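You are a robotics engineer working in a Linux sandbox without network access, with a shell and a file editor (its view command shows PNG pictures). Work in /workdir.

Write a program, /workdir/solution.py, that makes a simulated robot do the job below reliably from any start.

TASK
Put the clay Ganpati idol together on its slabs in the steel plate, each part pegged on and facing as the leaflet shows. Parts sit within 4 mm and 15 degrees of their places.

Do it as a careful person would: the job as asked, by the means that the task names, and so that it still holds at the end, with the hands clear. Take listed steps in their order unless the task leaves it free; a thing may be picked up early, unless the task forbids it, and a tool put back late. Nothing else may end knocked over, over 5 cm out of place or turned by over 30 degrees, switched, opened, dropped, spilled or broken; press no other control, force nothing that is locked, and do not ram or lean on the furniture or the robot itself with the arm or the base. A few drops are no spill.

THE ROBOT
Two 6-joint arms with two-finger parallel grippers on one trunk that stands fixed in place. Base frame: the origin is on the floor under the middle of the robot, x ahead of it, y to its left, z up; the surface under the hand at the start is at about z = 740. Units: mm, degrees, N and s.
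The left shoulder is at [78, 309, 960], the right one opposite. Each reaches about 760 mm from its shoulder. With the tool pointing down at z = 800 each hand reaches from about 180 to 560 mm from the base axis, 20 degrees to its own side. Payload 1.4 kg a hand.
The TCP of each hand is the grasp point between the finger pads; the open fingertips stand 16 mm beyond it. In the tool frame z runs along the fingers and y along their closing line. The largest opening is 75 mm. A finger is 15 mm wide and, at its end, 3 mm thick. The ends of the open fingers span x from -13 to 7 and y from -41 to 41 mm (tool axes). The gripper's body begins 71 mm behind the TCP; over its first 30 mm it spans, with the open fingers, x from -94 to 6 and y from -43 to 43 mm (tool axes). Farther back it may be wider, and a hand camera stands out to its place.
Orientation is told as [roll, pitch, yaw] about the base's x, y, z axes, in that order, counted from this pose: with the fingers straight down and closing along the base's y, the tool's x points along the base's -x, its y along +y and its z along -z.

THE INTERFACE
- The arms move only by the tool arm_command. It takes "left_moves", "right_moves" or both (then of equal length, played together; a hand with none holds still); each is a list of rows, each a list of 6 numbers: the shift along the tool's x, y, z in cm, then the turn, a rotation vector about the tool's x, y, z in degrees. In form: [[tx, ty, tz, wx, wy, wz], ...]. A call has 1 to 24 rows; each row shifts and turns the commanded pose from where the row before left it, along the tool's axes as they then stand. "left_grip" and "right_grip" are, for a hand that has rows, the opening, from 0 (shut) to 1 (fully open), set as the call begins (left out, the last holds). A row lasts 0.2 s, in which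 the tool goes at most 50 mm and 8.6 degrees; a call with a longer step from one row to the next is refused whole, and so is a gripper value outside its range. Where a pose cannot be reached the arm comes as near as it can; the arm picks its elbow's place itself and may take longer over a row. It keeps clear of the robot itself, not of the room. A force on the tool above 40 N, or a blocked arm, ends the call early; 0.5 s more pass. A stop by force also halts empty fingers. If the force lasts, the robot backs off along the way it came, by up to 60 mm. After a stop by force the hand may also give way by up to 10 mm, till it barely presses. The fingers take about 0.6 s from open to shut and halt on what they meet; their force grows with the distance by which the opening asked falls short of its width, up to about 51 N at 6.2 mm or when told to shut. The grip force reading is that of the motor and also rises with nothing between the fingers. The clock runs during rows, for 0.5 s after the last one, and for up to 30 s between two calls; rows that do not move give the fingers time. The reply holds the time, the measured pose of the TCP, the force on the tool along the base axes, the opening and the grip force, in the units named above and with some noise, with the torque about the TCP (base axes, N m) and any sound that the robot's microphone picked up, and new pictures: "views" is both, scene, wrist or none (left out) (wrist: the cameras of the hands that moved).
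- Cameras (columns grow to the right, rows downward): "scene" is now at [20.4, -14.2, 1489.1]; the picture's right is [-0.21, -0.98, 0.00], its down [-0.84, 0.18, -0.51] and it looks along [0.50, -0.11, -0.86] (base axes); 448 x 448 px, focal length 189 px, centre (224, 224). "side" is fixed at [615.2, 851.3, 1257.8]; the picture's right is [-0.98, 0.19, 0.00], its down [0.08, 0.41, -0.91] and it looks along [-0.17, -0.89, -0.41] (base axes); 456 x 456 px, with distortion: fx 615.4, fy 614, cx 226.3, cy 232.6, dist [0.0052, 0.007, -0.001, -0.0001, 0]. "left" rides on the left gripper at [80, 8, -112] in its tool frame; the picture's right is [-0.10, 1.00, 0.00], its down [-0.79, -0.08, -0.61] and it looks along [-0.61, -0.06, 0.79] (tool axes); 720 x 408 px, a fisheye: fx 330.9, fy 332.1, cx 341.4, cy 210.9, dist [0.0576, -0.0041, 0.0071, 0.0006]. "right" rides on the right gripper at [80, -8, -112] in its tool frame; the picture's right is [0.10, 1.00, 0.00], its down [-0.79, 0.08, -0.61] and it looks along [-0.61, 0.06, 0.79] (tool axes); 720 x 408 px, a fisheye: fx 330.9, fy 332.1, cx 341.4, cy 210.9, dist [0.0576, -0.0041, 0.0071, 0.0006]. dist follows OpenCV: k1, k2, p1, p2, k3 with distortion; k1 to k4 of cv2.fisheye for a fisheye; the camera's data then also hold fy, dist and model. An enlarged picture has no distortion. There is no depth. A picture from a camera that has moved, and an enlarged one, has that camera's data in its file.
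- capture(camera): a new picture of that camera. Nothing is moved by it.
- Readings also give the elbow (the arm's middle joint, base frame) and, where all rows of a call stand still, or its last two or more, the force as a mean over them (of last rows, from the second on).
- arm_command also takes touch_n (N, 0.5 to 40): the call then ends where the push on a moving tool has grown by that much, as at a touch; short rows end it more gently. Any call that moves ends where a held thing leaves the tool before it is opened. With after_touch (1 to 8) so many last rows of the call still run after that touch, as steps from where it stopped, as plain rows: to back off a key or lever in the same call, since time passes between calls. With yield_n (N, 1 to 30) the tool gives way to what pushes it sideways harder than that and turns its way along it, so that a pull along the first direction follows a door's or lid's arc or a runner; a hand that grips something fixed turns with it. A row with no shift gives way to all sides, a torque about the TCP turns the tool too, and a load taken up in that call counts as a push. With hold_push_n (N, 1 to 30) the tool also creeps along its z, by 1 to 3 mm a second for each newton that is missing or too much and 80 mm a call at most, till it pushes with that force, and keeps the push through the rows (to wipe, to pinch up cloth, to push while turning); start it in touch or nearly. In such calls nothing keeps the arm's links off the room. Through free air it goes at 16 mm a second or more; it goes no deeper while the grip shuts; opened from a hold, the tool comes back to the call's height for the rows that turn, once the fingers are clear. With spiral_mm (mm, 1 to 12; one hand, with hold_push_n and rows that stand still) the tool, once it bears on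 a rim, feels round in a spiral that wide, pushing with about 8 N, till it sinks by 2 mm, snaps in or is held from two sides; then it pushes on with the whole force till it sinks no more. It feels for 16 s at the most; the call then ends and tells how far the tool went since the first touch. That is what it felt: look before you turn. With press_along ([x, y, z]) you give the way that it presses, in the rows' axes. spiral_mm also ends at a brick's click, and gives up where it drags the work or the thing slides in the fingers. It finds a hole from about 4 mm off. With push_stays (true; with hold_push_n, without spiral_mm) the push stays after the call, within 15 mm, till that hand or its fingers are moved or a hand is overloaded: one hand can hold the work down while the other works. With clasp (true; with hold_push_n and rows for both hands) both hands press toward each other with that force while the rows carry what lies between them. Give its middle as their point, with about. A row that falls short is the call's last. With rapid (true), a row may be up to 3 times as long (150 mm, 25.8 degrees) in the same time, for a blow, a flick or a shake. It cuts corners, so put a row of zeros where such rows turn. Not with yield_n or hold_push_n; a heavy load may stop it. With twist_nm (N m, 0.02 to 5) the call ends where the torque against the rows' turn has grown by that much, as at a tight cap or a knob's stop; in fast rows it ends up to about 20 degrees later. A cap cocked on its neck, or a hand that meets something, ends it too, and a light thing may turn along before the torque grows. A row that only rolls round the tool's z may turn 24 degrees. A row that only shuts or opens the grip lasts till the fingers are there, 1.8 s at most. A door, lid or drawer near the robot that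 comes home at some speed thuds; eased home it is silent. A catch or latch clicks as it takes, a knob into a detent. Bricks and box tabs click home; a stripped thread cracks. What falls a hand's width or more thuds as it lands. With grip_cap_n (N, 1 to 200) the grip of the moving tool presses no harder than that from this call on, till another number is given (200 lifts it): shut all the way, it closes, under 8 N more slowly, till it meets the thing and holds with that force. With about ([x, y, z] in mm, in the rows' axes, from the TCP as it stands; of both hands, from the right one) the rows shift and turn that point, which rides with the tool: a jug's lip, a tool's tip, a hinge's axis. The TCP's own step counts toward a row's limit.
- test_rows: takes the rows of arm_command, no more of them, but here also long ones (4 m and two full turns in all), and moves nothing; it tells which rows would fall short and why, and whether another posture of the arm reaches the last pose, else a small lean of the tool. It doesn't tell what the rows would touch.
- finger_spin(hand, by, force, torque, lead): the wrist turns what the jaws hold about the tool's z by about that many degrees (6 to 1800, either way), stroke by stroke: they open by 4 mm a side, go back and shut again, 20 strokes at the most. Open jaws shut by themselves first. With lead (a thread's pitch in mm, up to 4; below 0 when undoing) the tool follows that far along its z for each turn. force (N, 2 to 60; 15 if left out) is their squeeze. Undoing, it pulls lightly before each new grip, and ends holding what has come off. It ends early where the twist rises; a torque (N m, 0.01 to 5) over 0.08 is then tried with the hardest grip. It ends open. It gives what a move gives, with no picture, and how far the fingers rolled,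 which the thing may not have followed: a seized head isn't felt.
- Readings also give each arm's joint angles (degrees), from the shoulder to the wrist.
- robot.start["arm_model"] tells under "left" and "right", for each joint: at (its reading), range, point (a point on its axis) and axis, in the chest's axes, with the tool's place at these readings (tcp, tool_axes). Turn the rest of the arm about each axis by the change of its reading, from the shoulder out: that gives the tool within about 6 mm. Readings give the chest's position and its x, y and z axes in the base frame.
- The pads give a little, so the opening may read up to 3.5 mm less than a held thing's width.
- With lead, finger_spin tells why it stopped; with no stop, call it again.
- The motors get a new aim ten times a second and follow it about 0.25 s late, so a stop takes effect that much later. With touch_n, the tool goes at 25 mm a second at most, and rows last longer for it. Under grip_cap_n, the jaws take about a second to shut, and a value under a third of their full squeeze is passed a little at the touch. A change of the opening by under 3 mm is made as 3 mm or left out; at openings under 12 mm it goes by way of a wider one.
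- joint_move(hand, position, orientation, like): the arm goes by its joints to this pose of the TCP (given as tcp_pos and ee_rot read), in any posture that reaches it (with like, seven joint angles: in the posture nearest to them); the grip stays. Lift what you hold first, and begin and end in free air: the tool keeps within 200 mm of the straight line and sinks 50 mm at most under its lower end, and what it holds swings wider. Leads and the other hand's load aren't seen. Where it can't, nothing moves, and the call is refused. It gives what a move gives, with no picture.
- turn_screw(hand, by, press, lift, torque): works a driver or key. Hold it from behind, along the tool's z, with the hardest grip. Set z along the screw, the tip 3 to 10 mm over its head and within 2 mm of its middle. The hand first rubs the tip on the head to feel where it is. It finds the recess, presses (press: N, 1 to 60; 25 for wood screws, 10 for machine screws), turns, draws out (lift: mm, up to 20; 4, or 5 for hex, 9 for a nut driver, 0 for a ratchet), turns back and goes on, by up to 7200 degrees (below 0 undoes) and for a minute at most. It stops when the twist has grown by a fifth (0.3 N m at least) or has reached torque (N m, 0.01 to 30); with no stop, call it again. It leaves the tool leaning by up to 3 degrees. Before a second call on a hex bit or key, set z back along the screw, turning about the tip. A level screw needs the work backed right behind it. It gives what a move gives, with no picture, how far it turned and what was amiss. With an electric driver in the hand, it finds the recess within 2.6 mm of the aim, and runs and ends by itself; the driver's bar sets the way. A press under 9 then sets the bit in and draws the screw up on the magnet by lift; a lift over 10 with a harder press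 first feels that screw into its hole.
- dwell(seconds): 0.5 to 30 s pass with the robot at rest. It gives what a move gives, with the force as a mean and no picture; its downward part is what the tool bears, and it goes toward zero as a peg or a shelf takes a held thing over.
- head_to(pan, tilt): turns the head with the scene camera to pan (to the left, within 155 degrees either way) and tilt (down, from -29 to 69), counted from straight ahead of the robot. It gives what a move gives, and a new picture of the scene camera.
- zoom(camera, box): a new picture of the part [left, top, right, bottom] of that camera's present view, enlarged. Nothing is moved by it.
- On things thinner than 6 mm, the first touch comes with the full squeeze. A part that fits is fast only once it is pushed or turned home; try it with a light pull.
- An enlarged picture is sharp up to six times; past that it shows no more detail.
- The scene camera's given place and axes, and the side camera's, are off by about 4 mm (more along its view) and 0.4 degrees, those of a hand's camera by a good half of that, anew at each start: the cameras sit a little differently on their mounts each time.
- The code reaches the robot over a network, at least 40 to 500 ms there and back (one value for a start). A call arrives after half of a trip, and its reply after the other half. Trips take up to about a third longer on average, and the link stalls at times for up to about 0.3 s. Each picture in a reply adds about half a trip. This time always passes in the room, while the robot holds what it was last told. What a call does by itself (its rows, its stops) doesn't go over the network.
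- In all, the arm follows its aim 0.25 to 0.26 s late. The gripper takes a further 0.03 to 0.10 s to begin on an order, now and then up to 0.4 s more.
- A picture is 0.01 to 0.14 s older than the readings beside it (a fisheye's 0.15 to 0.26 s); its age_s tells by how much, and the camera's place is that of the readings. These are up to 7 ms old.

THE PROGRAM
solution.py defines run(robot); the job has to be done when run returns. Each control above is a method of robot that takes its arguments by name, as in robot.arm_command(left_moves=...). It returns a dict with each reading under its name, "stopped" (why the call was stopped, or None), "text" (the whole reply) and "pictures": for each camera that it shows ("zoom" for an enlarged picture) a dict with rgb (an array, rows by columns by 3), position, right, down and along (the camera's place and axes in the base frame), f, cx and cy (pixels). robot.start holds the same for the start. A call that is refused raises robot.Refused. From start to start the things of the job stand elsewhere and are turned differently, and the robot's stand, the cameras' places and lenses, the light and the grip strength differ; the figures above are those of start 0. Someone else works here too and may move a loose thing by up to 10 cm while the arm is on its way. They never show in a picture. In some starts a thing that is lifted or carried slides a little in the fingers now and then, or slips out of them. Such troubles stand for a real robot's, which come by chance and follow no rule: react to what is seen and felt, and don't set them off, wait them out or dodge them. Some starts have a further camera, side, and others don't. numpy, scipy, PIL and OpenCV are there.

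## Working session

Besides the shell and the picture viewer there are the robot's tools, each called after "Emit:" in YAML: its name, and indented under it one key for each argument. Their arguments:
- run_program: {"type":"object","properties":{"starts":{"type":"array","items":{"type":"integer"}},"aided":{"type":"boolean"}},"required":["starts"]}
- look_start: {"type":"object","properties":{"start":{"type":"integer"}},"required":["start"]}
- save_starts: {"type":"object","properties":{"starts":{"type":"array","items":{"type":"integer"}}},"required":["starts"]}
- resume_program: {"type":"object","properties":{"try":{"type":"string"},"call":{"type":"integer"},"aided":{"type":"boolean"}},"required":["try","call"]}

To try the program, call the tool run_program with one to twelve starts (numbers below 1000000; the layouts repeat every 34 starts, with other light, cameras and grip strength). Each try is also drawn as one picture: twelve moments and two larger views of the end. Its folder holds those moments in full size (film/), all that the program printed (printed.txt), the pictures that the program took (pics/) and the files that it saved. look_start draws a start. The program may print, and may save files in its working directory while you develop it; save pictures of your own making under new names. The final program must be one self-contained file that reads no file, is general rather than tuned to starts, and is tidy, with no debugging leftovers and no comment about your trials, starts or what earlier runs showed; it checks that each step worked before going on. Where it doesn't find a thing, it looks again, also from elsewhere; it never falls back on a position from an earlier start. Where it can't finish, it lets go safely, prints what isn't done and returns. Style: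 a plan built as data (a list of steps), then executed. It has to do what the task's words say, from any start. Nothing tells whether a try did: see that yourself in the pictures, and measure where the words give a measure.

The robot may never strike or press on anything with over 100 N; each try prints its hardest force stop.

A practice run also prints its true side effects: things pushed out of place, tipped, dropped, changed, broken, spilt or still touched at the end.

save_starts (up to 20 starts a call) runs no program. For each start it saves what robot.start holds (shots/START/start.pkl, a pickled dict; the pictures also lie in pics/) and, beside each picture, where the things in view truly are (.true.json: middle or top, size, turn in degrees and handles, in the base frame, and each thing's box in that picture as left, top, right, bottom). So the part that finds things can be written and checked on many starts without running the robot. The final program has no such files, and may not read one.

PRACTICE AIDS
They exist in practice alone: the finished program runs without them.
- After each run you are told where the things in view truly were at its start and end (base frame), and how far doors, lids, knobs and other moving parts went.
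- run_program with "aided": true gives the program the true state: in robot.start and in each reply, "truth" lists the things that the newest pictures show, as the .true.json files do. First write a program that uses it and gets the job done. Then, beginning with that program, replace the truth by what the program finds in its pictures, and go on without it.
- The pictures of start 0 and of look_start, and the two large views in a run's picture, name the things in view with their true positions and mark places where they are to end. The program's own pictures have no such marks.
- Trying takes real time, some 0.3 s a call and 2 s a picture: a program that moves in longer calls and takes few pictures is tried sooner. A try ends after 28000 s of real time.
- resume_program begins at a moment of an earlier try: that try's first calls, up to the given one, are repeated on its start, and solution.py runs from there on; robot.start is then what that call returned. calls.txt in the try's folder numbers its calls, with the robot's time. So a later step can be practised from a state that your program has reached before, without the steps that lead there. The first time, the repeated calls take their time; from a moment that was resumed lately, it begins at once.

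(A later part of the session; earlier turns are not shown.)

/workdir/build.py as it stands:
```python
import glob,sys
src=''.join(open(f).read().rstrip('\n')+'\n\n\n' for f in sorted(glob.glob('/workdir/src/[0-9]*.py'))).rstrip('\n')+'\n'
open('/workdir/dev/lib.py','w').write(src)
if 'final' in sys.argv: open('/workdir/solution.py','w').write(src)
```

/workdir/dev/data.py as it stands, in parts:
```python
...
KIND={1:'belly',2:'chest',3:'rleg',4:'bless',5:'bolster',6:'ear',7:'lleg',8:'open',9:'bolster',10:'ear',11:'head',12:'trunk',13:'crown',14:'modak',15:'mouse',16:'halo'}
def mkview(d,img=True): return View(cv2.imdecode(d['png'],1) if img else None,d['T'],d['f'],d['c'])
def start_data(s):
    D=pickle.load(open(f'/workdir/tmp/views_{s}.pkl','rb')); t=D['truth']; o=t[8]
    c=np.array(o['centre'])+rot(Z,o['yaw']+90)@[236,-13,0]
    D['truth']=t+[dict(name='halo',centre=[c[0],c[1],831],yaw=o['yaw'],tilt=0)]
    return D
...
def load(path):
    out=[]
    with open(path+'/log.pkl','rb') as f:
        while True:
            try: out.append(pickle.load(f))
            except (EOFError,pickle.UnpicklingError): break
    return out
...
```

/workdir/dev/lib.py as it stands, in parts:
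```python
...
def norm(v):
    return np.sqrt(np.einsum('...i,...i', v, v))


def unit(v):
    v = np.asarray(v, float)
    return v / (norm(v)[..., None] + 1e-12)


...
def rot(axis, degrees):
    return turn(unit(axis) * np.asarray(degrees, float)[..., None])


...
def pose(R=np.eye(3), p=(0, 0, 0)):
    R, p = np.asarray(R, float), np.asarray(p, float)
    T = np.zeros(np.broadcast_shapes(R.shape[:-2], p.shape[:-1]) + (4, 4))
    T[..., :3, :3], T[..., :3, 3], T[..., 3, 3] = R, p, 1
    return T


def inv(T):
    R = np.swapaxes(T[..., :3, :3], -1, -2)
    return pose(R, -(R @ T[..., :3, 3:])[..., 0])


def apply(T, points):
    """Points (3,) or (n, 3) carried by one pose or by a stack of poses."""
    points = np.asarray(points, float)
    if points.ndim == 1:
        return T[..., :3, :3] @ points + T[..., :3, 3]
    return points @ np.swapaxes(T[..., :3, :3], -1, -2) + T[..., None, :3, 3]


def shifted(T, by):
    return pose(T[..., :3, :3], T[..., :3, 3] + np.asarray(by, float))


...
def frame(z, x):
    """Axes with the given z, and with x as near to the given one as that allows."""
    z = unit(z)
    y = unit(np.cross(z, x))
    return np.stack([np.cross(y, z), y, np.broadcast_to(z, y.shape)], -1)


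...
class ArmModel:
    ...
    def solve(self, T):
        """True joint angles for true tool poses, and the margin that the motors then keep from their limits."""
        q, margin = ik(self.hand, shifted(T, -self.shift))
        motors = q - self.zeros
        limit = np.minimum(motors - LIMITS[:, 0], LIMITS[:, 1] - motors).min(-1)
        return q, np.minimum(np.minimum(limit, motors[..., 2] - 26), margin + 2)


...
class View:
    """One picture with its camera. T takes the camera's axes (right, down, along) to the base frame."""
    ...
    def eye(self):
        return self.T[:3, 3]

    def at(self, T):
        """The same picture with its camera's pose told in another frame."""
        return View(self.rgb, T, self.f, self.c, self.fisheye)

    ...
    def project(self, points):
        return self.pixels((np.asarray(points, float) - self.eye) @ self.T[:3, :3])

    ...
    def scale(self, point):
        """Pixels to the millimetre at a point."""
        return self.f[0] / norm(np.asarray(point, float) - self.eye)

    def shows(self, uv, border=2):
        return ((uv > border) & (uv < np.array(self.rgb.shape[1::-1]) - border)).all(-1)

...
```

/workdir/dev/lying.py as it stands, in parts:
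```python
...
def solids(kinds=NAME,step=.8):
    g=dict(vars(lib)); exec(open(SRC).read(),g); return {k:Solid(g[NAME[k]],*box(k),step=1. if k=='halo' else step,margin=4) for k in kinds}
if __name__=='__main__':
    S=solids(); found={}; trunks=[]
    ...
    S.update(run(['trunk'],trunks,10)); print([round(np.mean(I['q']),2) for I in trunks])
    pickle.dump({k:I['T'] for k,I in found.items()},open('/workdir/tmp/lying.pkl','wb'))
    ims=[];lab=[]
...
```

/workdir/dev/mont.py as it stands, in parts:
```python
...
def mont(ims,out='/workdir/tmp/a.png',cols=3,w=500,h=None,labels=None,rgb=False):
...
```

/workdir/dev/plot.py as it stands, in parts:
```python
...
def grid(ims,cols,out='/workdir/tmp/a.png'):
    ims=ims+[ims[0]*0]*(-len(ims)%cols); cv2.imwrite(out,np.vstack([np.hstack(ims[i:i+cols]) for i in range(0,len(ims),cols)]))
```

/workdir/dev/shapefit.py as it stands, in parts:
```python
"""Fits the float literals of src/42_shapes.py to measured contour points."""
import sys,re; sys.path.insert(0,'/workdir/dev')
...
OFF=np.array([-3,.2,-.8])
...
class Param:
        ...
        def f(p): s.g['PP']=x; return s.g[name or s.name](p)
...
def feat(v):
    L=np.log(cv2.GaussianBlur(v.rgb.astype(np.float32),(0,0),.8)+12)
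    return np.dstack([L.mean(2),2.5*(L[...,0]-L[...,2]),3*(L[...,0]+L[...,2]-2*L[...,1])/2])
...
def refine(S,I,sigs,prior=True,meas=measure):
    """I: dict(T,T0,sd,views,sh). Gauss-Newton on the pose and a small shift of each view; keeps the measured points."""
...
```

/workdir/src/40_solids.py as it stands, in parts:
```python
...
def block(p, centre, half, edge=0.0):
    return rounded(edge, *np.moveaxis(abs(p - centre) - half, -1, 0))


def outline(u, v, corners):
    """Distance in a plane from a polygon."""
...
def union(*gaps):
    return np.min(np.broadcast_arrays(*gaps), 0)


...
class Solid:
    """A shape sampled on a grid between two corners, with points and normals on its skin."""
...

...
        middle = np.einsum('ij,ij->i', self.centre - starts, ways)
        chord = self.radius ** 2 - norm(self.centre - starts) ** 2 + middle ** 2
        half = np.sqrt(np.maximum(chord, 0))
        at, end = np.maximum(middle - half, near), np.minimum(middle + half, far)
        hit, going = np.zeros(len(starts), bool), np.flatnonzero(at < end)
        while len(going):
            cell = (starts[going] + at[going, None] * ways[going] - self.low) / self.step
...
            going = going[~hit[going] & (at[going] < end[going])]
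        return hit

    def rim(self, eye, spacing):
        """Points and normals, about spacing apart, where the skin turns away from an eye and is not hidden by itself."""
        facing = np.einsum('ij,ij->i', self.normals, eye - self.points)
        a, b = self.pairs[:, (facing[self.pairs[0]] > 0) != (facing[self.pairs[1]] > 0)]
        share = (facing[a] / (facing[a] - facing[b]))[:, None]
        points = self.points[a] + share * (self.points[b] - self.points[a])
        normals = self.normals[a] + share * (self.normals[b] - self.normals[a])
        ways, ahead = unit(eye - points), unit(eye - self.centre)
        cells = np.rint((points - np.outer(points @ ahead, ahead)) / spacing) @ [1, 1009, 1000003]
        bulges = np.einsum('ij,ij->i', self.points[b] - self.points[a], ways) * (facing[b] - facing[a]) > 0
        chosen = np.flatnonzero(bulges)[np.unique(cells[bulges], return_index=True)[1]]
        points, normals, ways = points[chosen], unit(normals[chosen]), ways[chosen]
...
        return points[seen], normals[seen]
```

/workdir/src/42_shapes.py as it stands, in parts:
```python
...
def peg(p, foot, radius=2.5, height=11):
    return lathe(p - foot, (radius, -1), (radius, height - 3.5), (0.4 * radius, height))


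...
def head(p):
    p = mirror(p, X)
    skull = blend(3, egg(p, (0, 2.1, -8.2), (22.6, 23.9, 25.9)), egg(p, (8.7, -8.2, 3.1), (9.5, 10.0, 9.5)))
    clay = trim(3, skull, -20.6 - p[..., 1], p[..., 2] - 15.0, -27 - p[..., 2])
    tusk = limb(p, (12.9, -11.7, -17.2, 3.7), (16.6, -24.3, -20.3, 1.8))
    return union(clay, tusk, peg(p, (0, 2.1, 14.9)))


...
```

View /workdir/tmp/a.png

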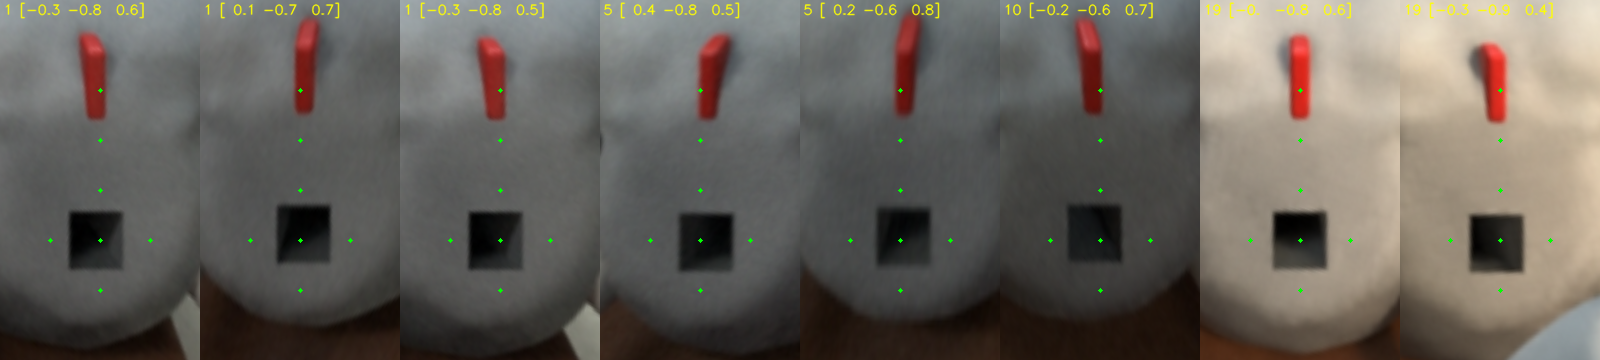

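```bash
cd /workdir && python - <<'EOF'
s=open('src/42_shapes.py').read()
s=s.replace('-20.6 - p[..., 1]','-19.4 - p[..., 1]')
s=s.replace('''    return union(clay, tusk, peg(p, (0, 2.1, 14.9)))''','''    mark = block(p, (0, -17.5, 5.1), (0.9, 2.2, 3.6))
    side = np.maximum(p[..., 0], abs(p[..., 2] + 10.9))
    socket = outline(side, p[..., 1], [(-9, -25), (2.7, -25), (2.7, -19), (6, -15), (6, -12), (-9, -12)])
    return union(np.maximum(clay, -socket), tusk, mark, peg(p, (0, 2.1, 14.9)))''')
open('src/42_shapes.py','w').write(s)
s=open('src/40_solids.py').read()
s=s.replace('''    def crossed(self, starts, ways, near, far, depth=0.3):
        """Whether rays go through the solid between two distances from their starts."""''','''    def crossed(self, starts, ways, far, within):
        """Whether rays come nearer to the solid than within, from just past their starts up to a distance."""''')
s=s.replace("chord = self.radius ** 2 -","chord = (self.radius + within) ** 2 -").replace("np.maximum(middle - half, near)","np.maximum(middle - half, 1)")
s=s.replace('''            within = np.clip(np.rint(cell), 0, self.last)
            gap = self.grid[tuple(within.astype(int).T)]
            hit[going] = gap < -depth - self.step / 2
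            at[going] += np.maximum(np.maximum(gap, norm(cell - within) * self.step), 2 * self.step)
''','''            inner = np.clip(np.rint(cell), 0, self.last)
            gap = self.grid[tuple(inner.astype(int).T)]
            hit[going] = gap < within
            at[going] += np.maximum(np.maximum(gap, norm(cell - inner) * self.step) - within, 2 * self.step)
''')
s=s.replace("seen = ~self.crossed(points + 0.4 * normals, ways, 1, np.inf)","seen = ~self.crossed(points + 0.4 * normals, ways, np.inf, -0.3 - self.step / 2)")
s+='''

@dataclass(eq=False)
class Body:
    """A solid at a pose."""
    solid: Solid
    T: np.ndarray

    @property
    def centre(self):
        return apply(self.T, self.solid.centre)

    def distance(self, points):
        return self.solid.distance((points - self.T[:3, 3]) @ self.T[:3, :3])

    def hides(self, points, eye, within=0.8):
        R, p = self.T[:3, :3], self.T[:3, 3]
        return self.solid.crossed((points - p) @ R, unit(eye - points) @ R, norm(eye - points), within)

    def rim(self, eye, others=(), spacing=1.5):
        """Its outline from an eye as far as the others leave it in view: points, and normals square to the sight."""
        points, normals = self.solid.rim(apply(inv(self.T), eye), spacing)
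        points, normals = apply(self.T, points), normals @ self.T[:3, :3].T
        for other in others:
            if other is not self:
                seen = ~other.hides(points, eye)
                points, normals = points[seen], normals[seen]
        ways = unit(eye - points)
        return points, unit(normals - ways * np.einsum('ij,ij->i', normals, ways)[:, None])
'''
open('src/40_solids.py','w').write(s)
EOF
python build.py
cat > dev/label.py <<'EOF'
"""Turns pictures with roughly known bodies into training labels."""
from lying import *
SOL=solids(step=.8); SOL['slabs']=Solid(slabs,(-102,-92,0),(102,84,40),1.,4)
FING=Solid(finger,(-95,0,-63),(8,23,17),1.); WRIST=Solid(wrist,(-96,-45,-190),(106,45,-60),2.)
def gripper(T,gap): return [Body(FING,T@pose(np.diag([1,sg,1]),(0,sg*gap/2,0))) for sg in(1,-1)]+[Body(WRIST,T)]
def rim_px(b,v,others,spacing=1.5,border=3):
    P,N=b.rim(v.eye,others,spacing); k=(P-v.eye)@v.T[:3,2]>15; P,N=P[k],N[k]; uv=v.project(P); k=v.shows(uv,border); return P[k],N[k],uv[k],(v.project(P+N)-uv)[k]
def slide(b,v,others,sigs,meas=measure):
    """Shifts one body across the view till it fits; gives its quality."""
    s=np.zeros(2); T0=b.T; q=0
    for sig in sigs:
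        P,N,uv,d=rim_px(b,v,others)
        if len(P)<12: return None
        off,w=meas(v,uv,d,sig); q=np.mean((w>.1)*(abs(off)<.6)); A=frame(b.centre-v.eye,v.T[:3,0])[:,:2]; J=N@A; w=w/(1+(off/(.5*sig))**2)
        s=s+np.linalg.solve(J.T@(J*w[:,None])+np.eye(2)*.5,J.T@(w*off)-.5*s); b.T=shifted(T0,A@s)
    return q
def splat(b,v,grow=0):
    P=apply(b.T,b.solid.points); P=P[(P-v.eye)@v.T[:3,2]>10]; h,w=v.rgb.shape[:2]; m=np.zeros((h+80,w+80),np.uint8)
    if not len(P): return m[40:-40,40:-40]>0
    uv=v.project(P)+40; k=(uv>=0).all(1)&(uv[:,0]<w+80)&(uv[:,1]<h+80)
    if not k.any(): return m[40:-40,40:-40]>0
    sc=v.f[0]/np.percentile(norm(P[k]-v.eye),10); uv=uv[k].astype(int); m[uv[:,1],uv[:,0]]=1; n=min(int(sc*b.solid.step*1.5)+2,31)|1
    m=cv2.morphologyEx(m,cv2.MORPH_CLOSE,np.ones((n,n),np.uint8))
    g=int(abs(grow)*v.scale(b.centre))*2+1
    if grow: m=(cv2.dilate if grow>0 else cv2.erode)(m,cv2.getStructuringElement(cv2.MORPH_ELLIPSE,(g,g)))
    return m[40:-40,40:-40]>0
def label(v,bodies,grip,scale,sigs=(3,2,1.2,1.2),meas=measure,prep=None,good=.6):
    """bodies: list of (Body, sure). Gives the encoded picture, mask (0 other, 1 clay, 2 unknown; +4 edges unknown) and rim points."""
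    if scale<v.f[0]/v.f[0]:
        n=int(round(v.rgb.shape[0]*scale)); k=n/v.rgb.shape[0]; v=View(cv2.resize(v.rgb,None,fx=k,fy=k,interpolation=cv2.INTER_AREA),v.T,v.f*k,v.c*k)
    v.F=feat(v)
    if prep: prep(v)
    bodies=[(Body(b.solid,b.T),sure) for b,sure in bodies if (b.centre-v.eye)@v.T[:3,2]>0 and v.shows(v.project(b.centre),-1.3*b.solid.radius*v.scale(b.centre))]
    B=[b for b,_ in bodies]; mask=np.zeros(v.rgb.shape[:2],np.uint8); pts=[np.zeros((0,4))]; Q={}; warm=v.F[...,1]/2.5
    ok={}
    for b,sure in bodies: Q[b]=slide(b,v,B+grip,sigs,meas) if sure and v.scale(b.centre)>.9 else None; ok[b]=Q[b] is not None and Q[b]>(good if b.solid is not SOL['slabs'] else .45)
    for b in sorted(B+grip,key=lambda b:-1e9 if b.solid is SOL['slabs'] else 0 if b in grip else -norm(b.centre-v.eye)):
        if b in grip:
            big=splat(b,v,2.5); dark=splat(b,v,-2.5); near=cv2.dilate((mask>0).astype(np.uint8),np.ones((9,9),np.uint8))>0; mask[big&near]=6
            if not any(B_.hides(b.centre[None],v.eye,25)[0] or B_.distance(apply(b.T,b.solid.points[::40])).min()<6 for B_ in B): mask[dark]=0
        elif ok[b]:
            m=splat(b,v); inner=cv2.erode(m.astype(np.uint8),np.ones((3,3),np.uint8))>0; outer=cv2.dilate(m.astype(np.uint8),np.ones((3,3),np.uint8))>0
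            mask[outer&(mask==0)]=2; mask[inner]=1
            if inner.any():
                odd=(inner&(warm>np.median(warm[inner])+.4)).astype(np.uint8); n=int(9*v.scale(b.centre))|1; odd=cv2.morphologyEx(odd|(~inner&(warm>np.median(warm[inner])+.4)),cv2.MORPH_OPEN,np.ones((n,n),np.uint8))&cv2.erode(odd,np.ones((5,5),np.uint8))
                if odd.sum()>60*v.scale(b.centre)**2: mask[(cv2.dilate(odd,np.ones((21,21),np.uint8))>0)&splat(b,v,2)]=6
            P,N,uv,d=rim_px(b,v,B+grip,.4,-3); pts.append(np.c_[uv,unit(d)])
        else: mask[splat(b,v,5 if dict(bodies)[b] else 14)]=6
    return dict(jpg=cv2.imencode('.jpg',v.rgb,[cv2.IMWRITE_JPEG_QUALITY,97,cv2.IMWRITE_JPEG_SAMPLING_FACTOR,cv2.IMWRITE_JPEG_SAMPLING_FACTOR_444])[1],mask=cv2.imencode('.png',mask)[1],pts=np.concatenate(pts).astype(np.float32),q=[q for q in Q.values() if q is not None])
def paint(L):
    im=cv2.imdecode(L['jpg'],1); m=cv2.imdecode(L['mask'],0); im[m==6]=im[m==6]//2+np.uint8([100,0,100]); im[m==1]=im[m==1]//4*3+np.uint8([0,50,0])
    for p in L['pts'].astype(int): cv2.circle(im,tuple(p[:2]),0,(255,0,0),-1)
    return im
def world(s,meas=measure,cropper=crop):
    D=start_data(s); lying=pickle.load(open('/workdir/tmp/lying.pkl','rb')); out={0:(Body(SOL['slabs'],D['B']),True)}; qs=[]
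    for i,k in KIND.items():
        t=D['truth'][i]; T=lying.get((s,i),pose(rot(Z,t['yaw']),t['centre']+OFF)); tilted=t['tilt']>(8 if k=='ear' else 2); sure=(s,i) in lying or not tilted
        V=[cropper(d,apply(T,SOL[k].centre),SOL[k].radius+8) for d in D['views'] if d['idx']==i]
        if V and sure:
            tl=5 if t['tilt'] else .3; I=dict(T=T,T0=T,sd=[tl,tl,3]+[3]*3,views=V,sh=np.zeros((len(V),2))); refine(SOL[k],I,(4,3,3,2,2,1.2,1.2),meas=meas); T=I['T']; qs.append('%s %.2f'%(k,np.mean(I['q']))) if np.mean(I['q'])<.75 else 0
        out[i]=(Body(SOL[k],T),sure)
    print(s,*qs,flush=True); return D,out
def labels007(s,meas=measure,cropper=crop,prep=None):
    D,W=world(s,meas,cropper); out=[]; pickle.dump({i:b.T for i,(b,_) in W.items()},open(f'/workdir/tmp/poses_{s}.pkl','wb'))
    for d in D['views']:
        v=mkview(d); c=W[d['idx'] or 0][0].centre; Bs=dict(W); extra=[]
        for t in d['truth']:
            for i,t0 in enumerate(D['truth']):
                if t['name']==t0['name']=='chest piece' and norm(np.subtract(t['centre'],t0['centre']))>5: Bs[i]=(Body(SOL['chest'],pose(rot(Z,t['yaw']),t['centre']+OFF)),True)
        if s==1: extra=[(Body(SOL['chest'],pose(rot(Z,D['truth'][2]['yaw']),D['truth'][2]['centre'])),False)]
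        L=label(v,list(Bs.values())+extra,[] if d['h']=='scene' else gripper(d['tool'],75),1 if d['h']=='scene' else min(1,3.2/v.scale(c)),meas=meas,prep=prep)
        L.update(s=s,h=d['h'],idx=d['idx']); out.append(L)
    pickle.dump(out,open(f'/workdir/tmp/lab_007_{s}.pkl','wb')); return out
if __name__=='__main__':
    for s in map(int,sys.argv[1:]): labels007(s)
EOF
cd dev; export OMP_NUM_THREADS=1; time python label.py 0; cat > ../tmp/pl.py <<'EOF'
import sys; sys.path.insert(0,'/workdir/dev')
from data import *
def paint(L):
    im=cv2.imdecode(L['jpg'],1); m=cv2.imdecode(L['mask'],0); im[m==6]=im[m==6]//2+np.uint8([100,0,100]); im[m==1]=im[m==1]//4*3+np.uint8([0,50,0])
    for p in L['pts'].astype(int): cv2.circle(im,tuple(p[:2]),1 if len(im)>500 else 0,(255,0,0),-1)
    return im
if __name__=='__main__':
  L=[l for f in sys.argv[1:] for l in pickle.load(open(f,'rb'))]; g=np.random.default_rng(1); sc=[l for l in L if l['h']=='scene']
  P=[L[i] for i in g.choice(len(L),12 if sc else 15,replace=False)]+sc[2:8:2]
  mont([paint(l) for l in P],cols=5,w=380,rgb=True)
EOF
python ../tmp/pl.py ../tmp/lab_007_0.pkl; ls -la ../tmp/lab_007_0.pkl
```

```text
0
-rw-r--r-- 1 agent agent 16017046 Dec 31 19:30 ../tmp/lab_007_0.pkl
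real	0m22.030s
user	0m22.016s
sys	0m0.240s
```

```bash
cd /workdir; ls src dev tmp | head -120
```

```text
dev:
__pycache__
calib0.py
calib1.py
calib2.py
calib3.py
calib4.py
calib5.py
calib6.py
cam.py
data.py
extract.py
harness.py
kin.py
label.py
lib.py
lying.py
mont.py
plot.py
rec.py
shapefit.py
xp.py

src:
10_geometry.py
20_kinematics.py
30_camera.py
40_solids.py
42_shapes.py
50_pegs.py
60_arm.py

tmp:
a.png
allcal.pkl
arm.py
b.png
dist.py
g.py
lab_007_0.pkl
lag.py
lying.pkl
o1
o2
obs.pkl
obs3.pkl
pl.py
poses_0.pkl
s.py
s2.py
s3.py
shapes0.py
t1.py
t10.py
t2.py
t3.py
t4.py
t5.py
t6.py
t7.py
t8.py
t9.py
v.py
v2.py
v3.py
views_0.pkl
views_1.pkl
views_10.pkl
views_14.pkl
views_15.pkl
views_17.pkl
views_19.pkl
views_3.pkl
views_4.pkl
views_5.pkl
views_6.pkl
views_7.pkl
w1.py
w2.py
w3.py
w4.py
w5.py
w6.py
wide.pkl
```

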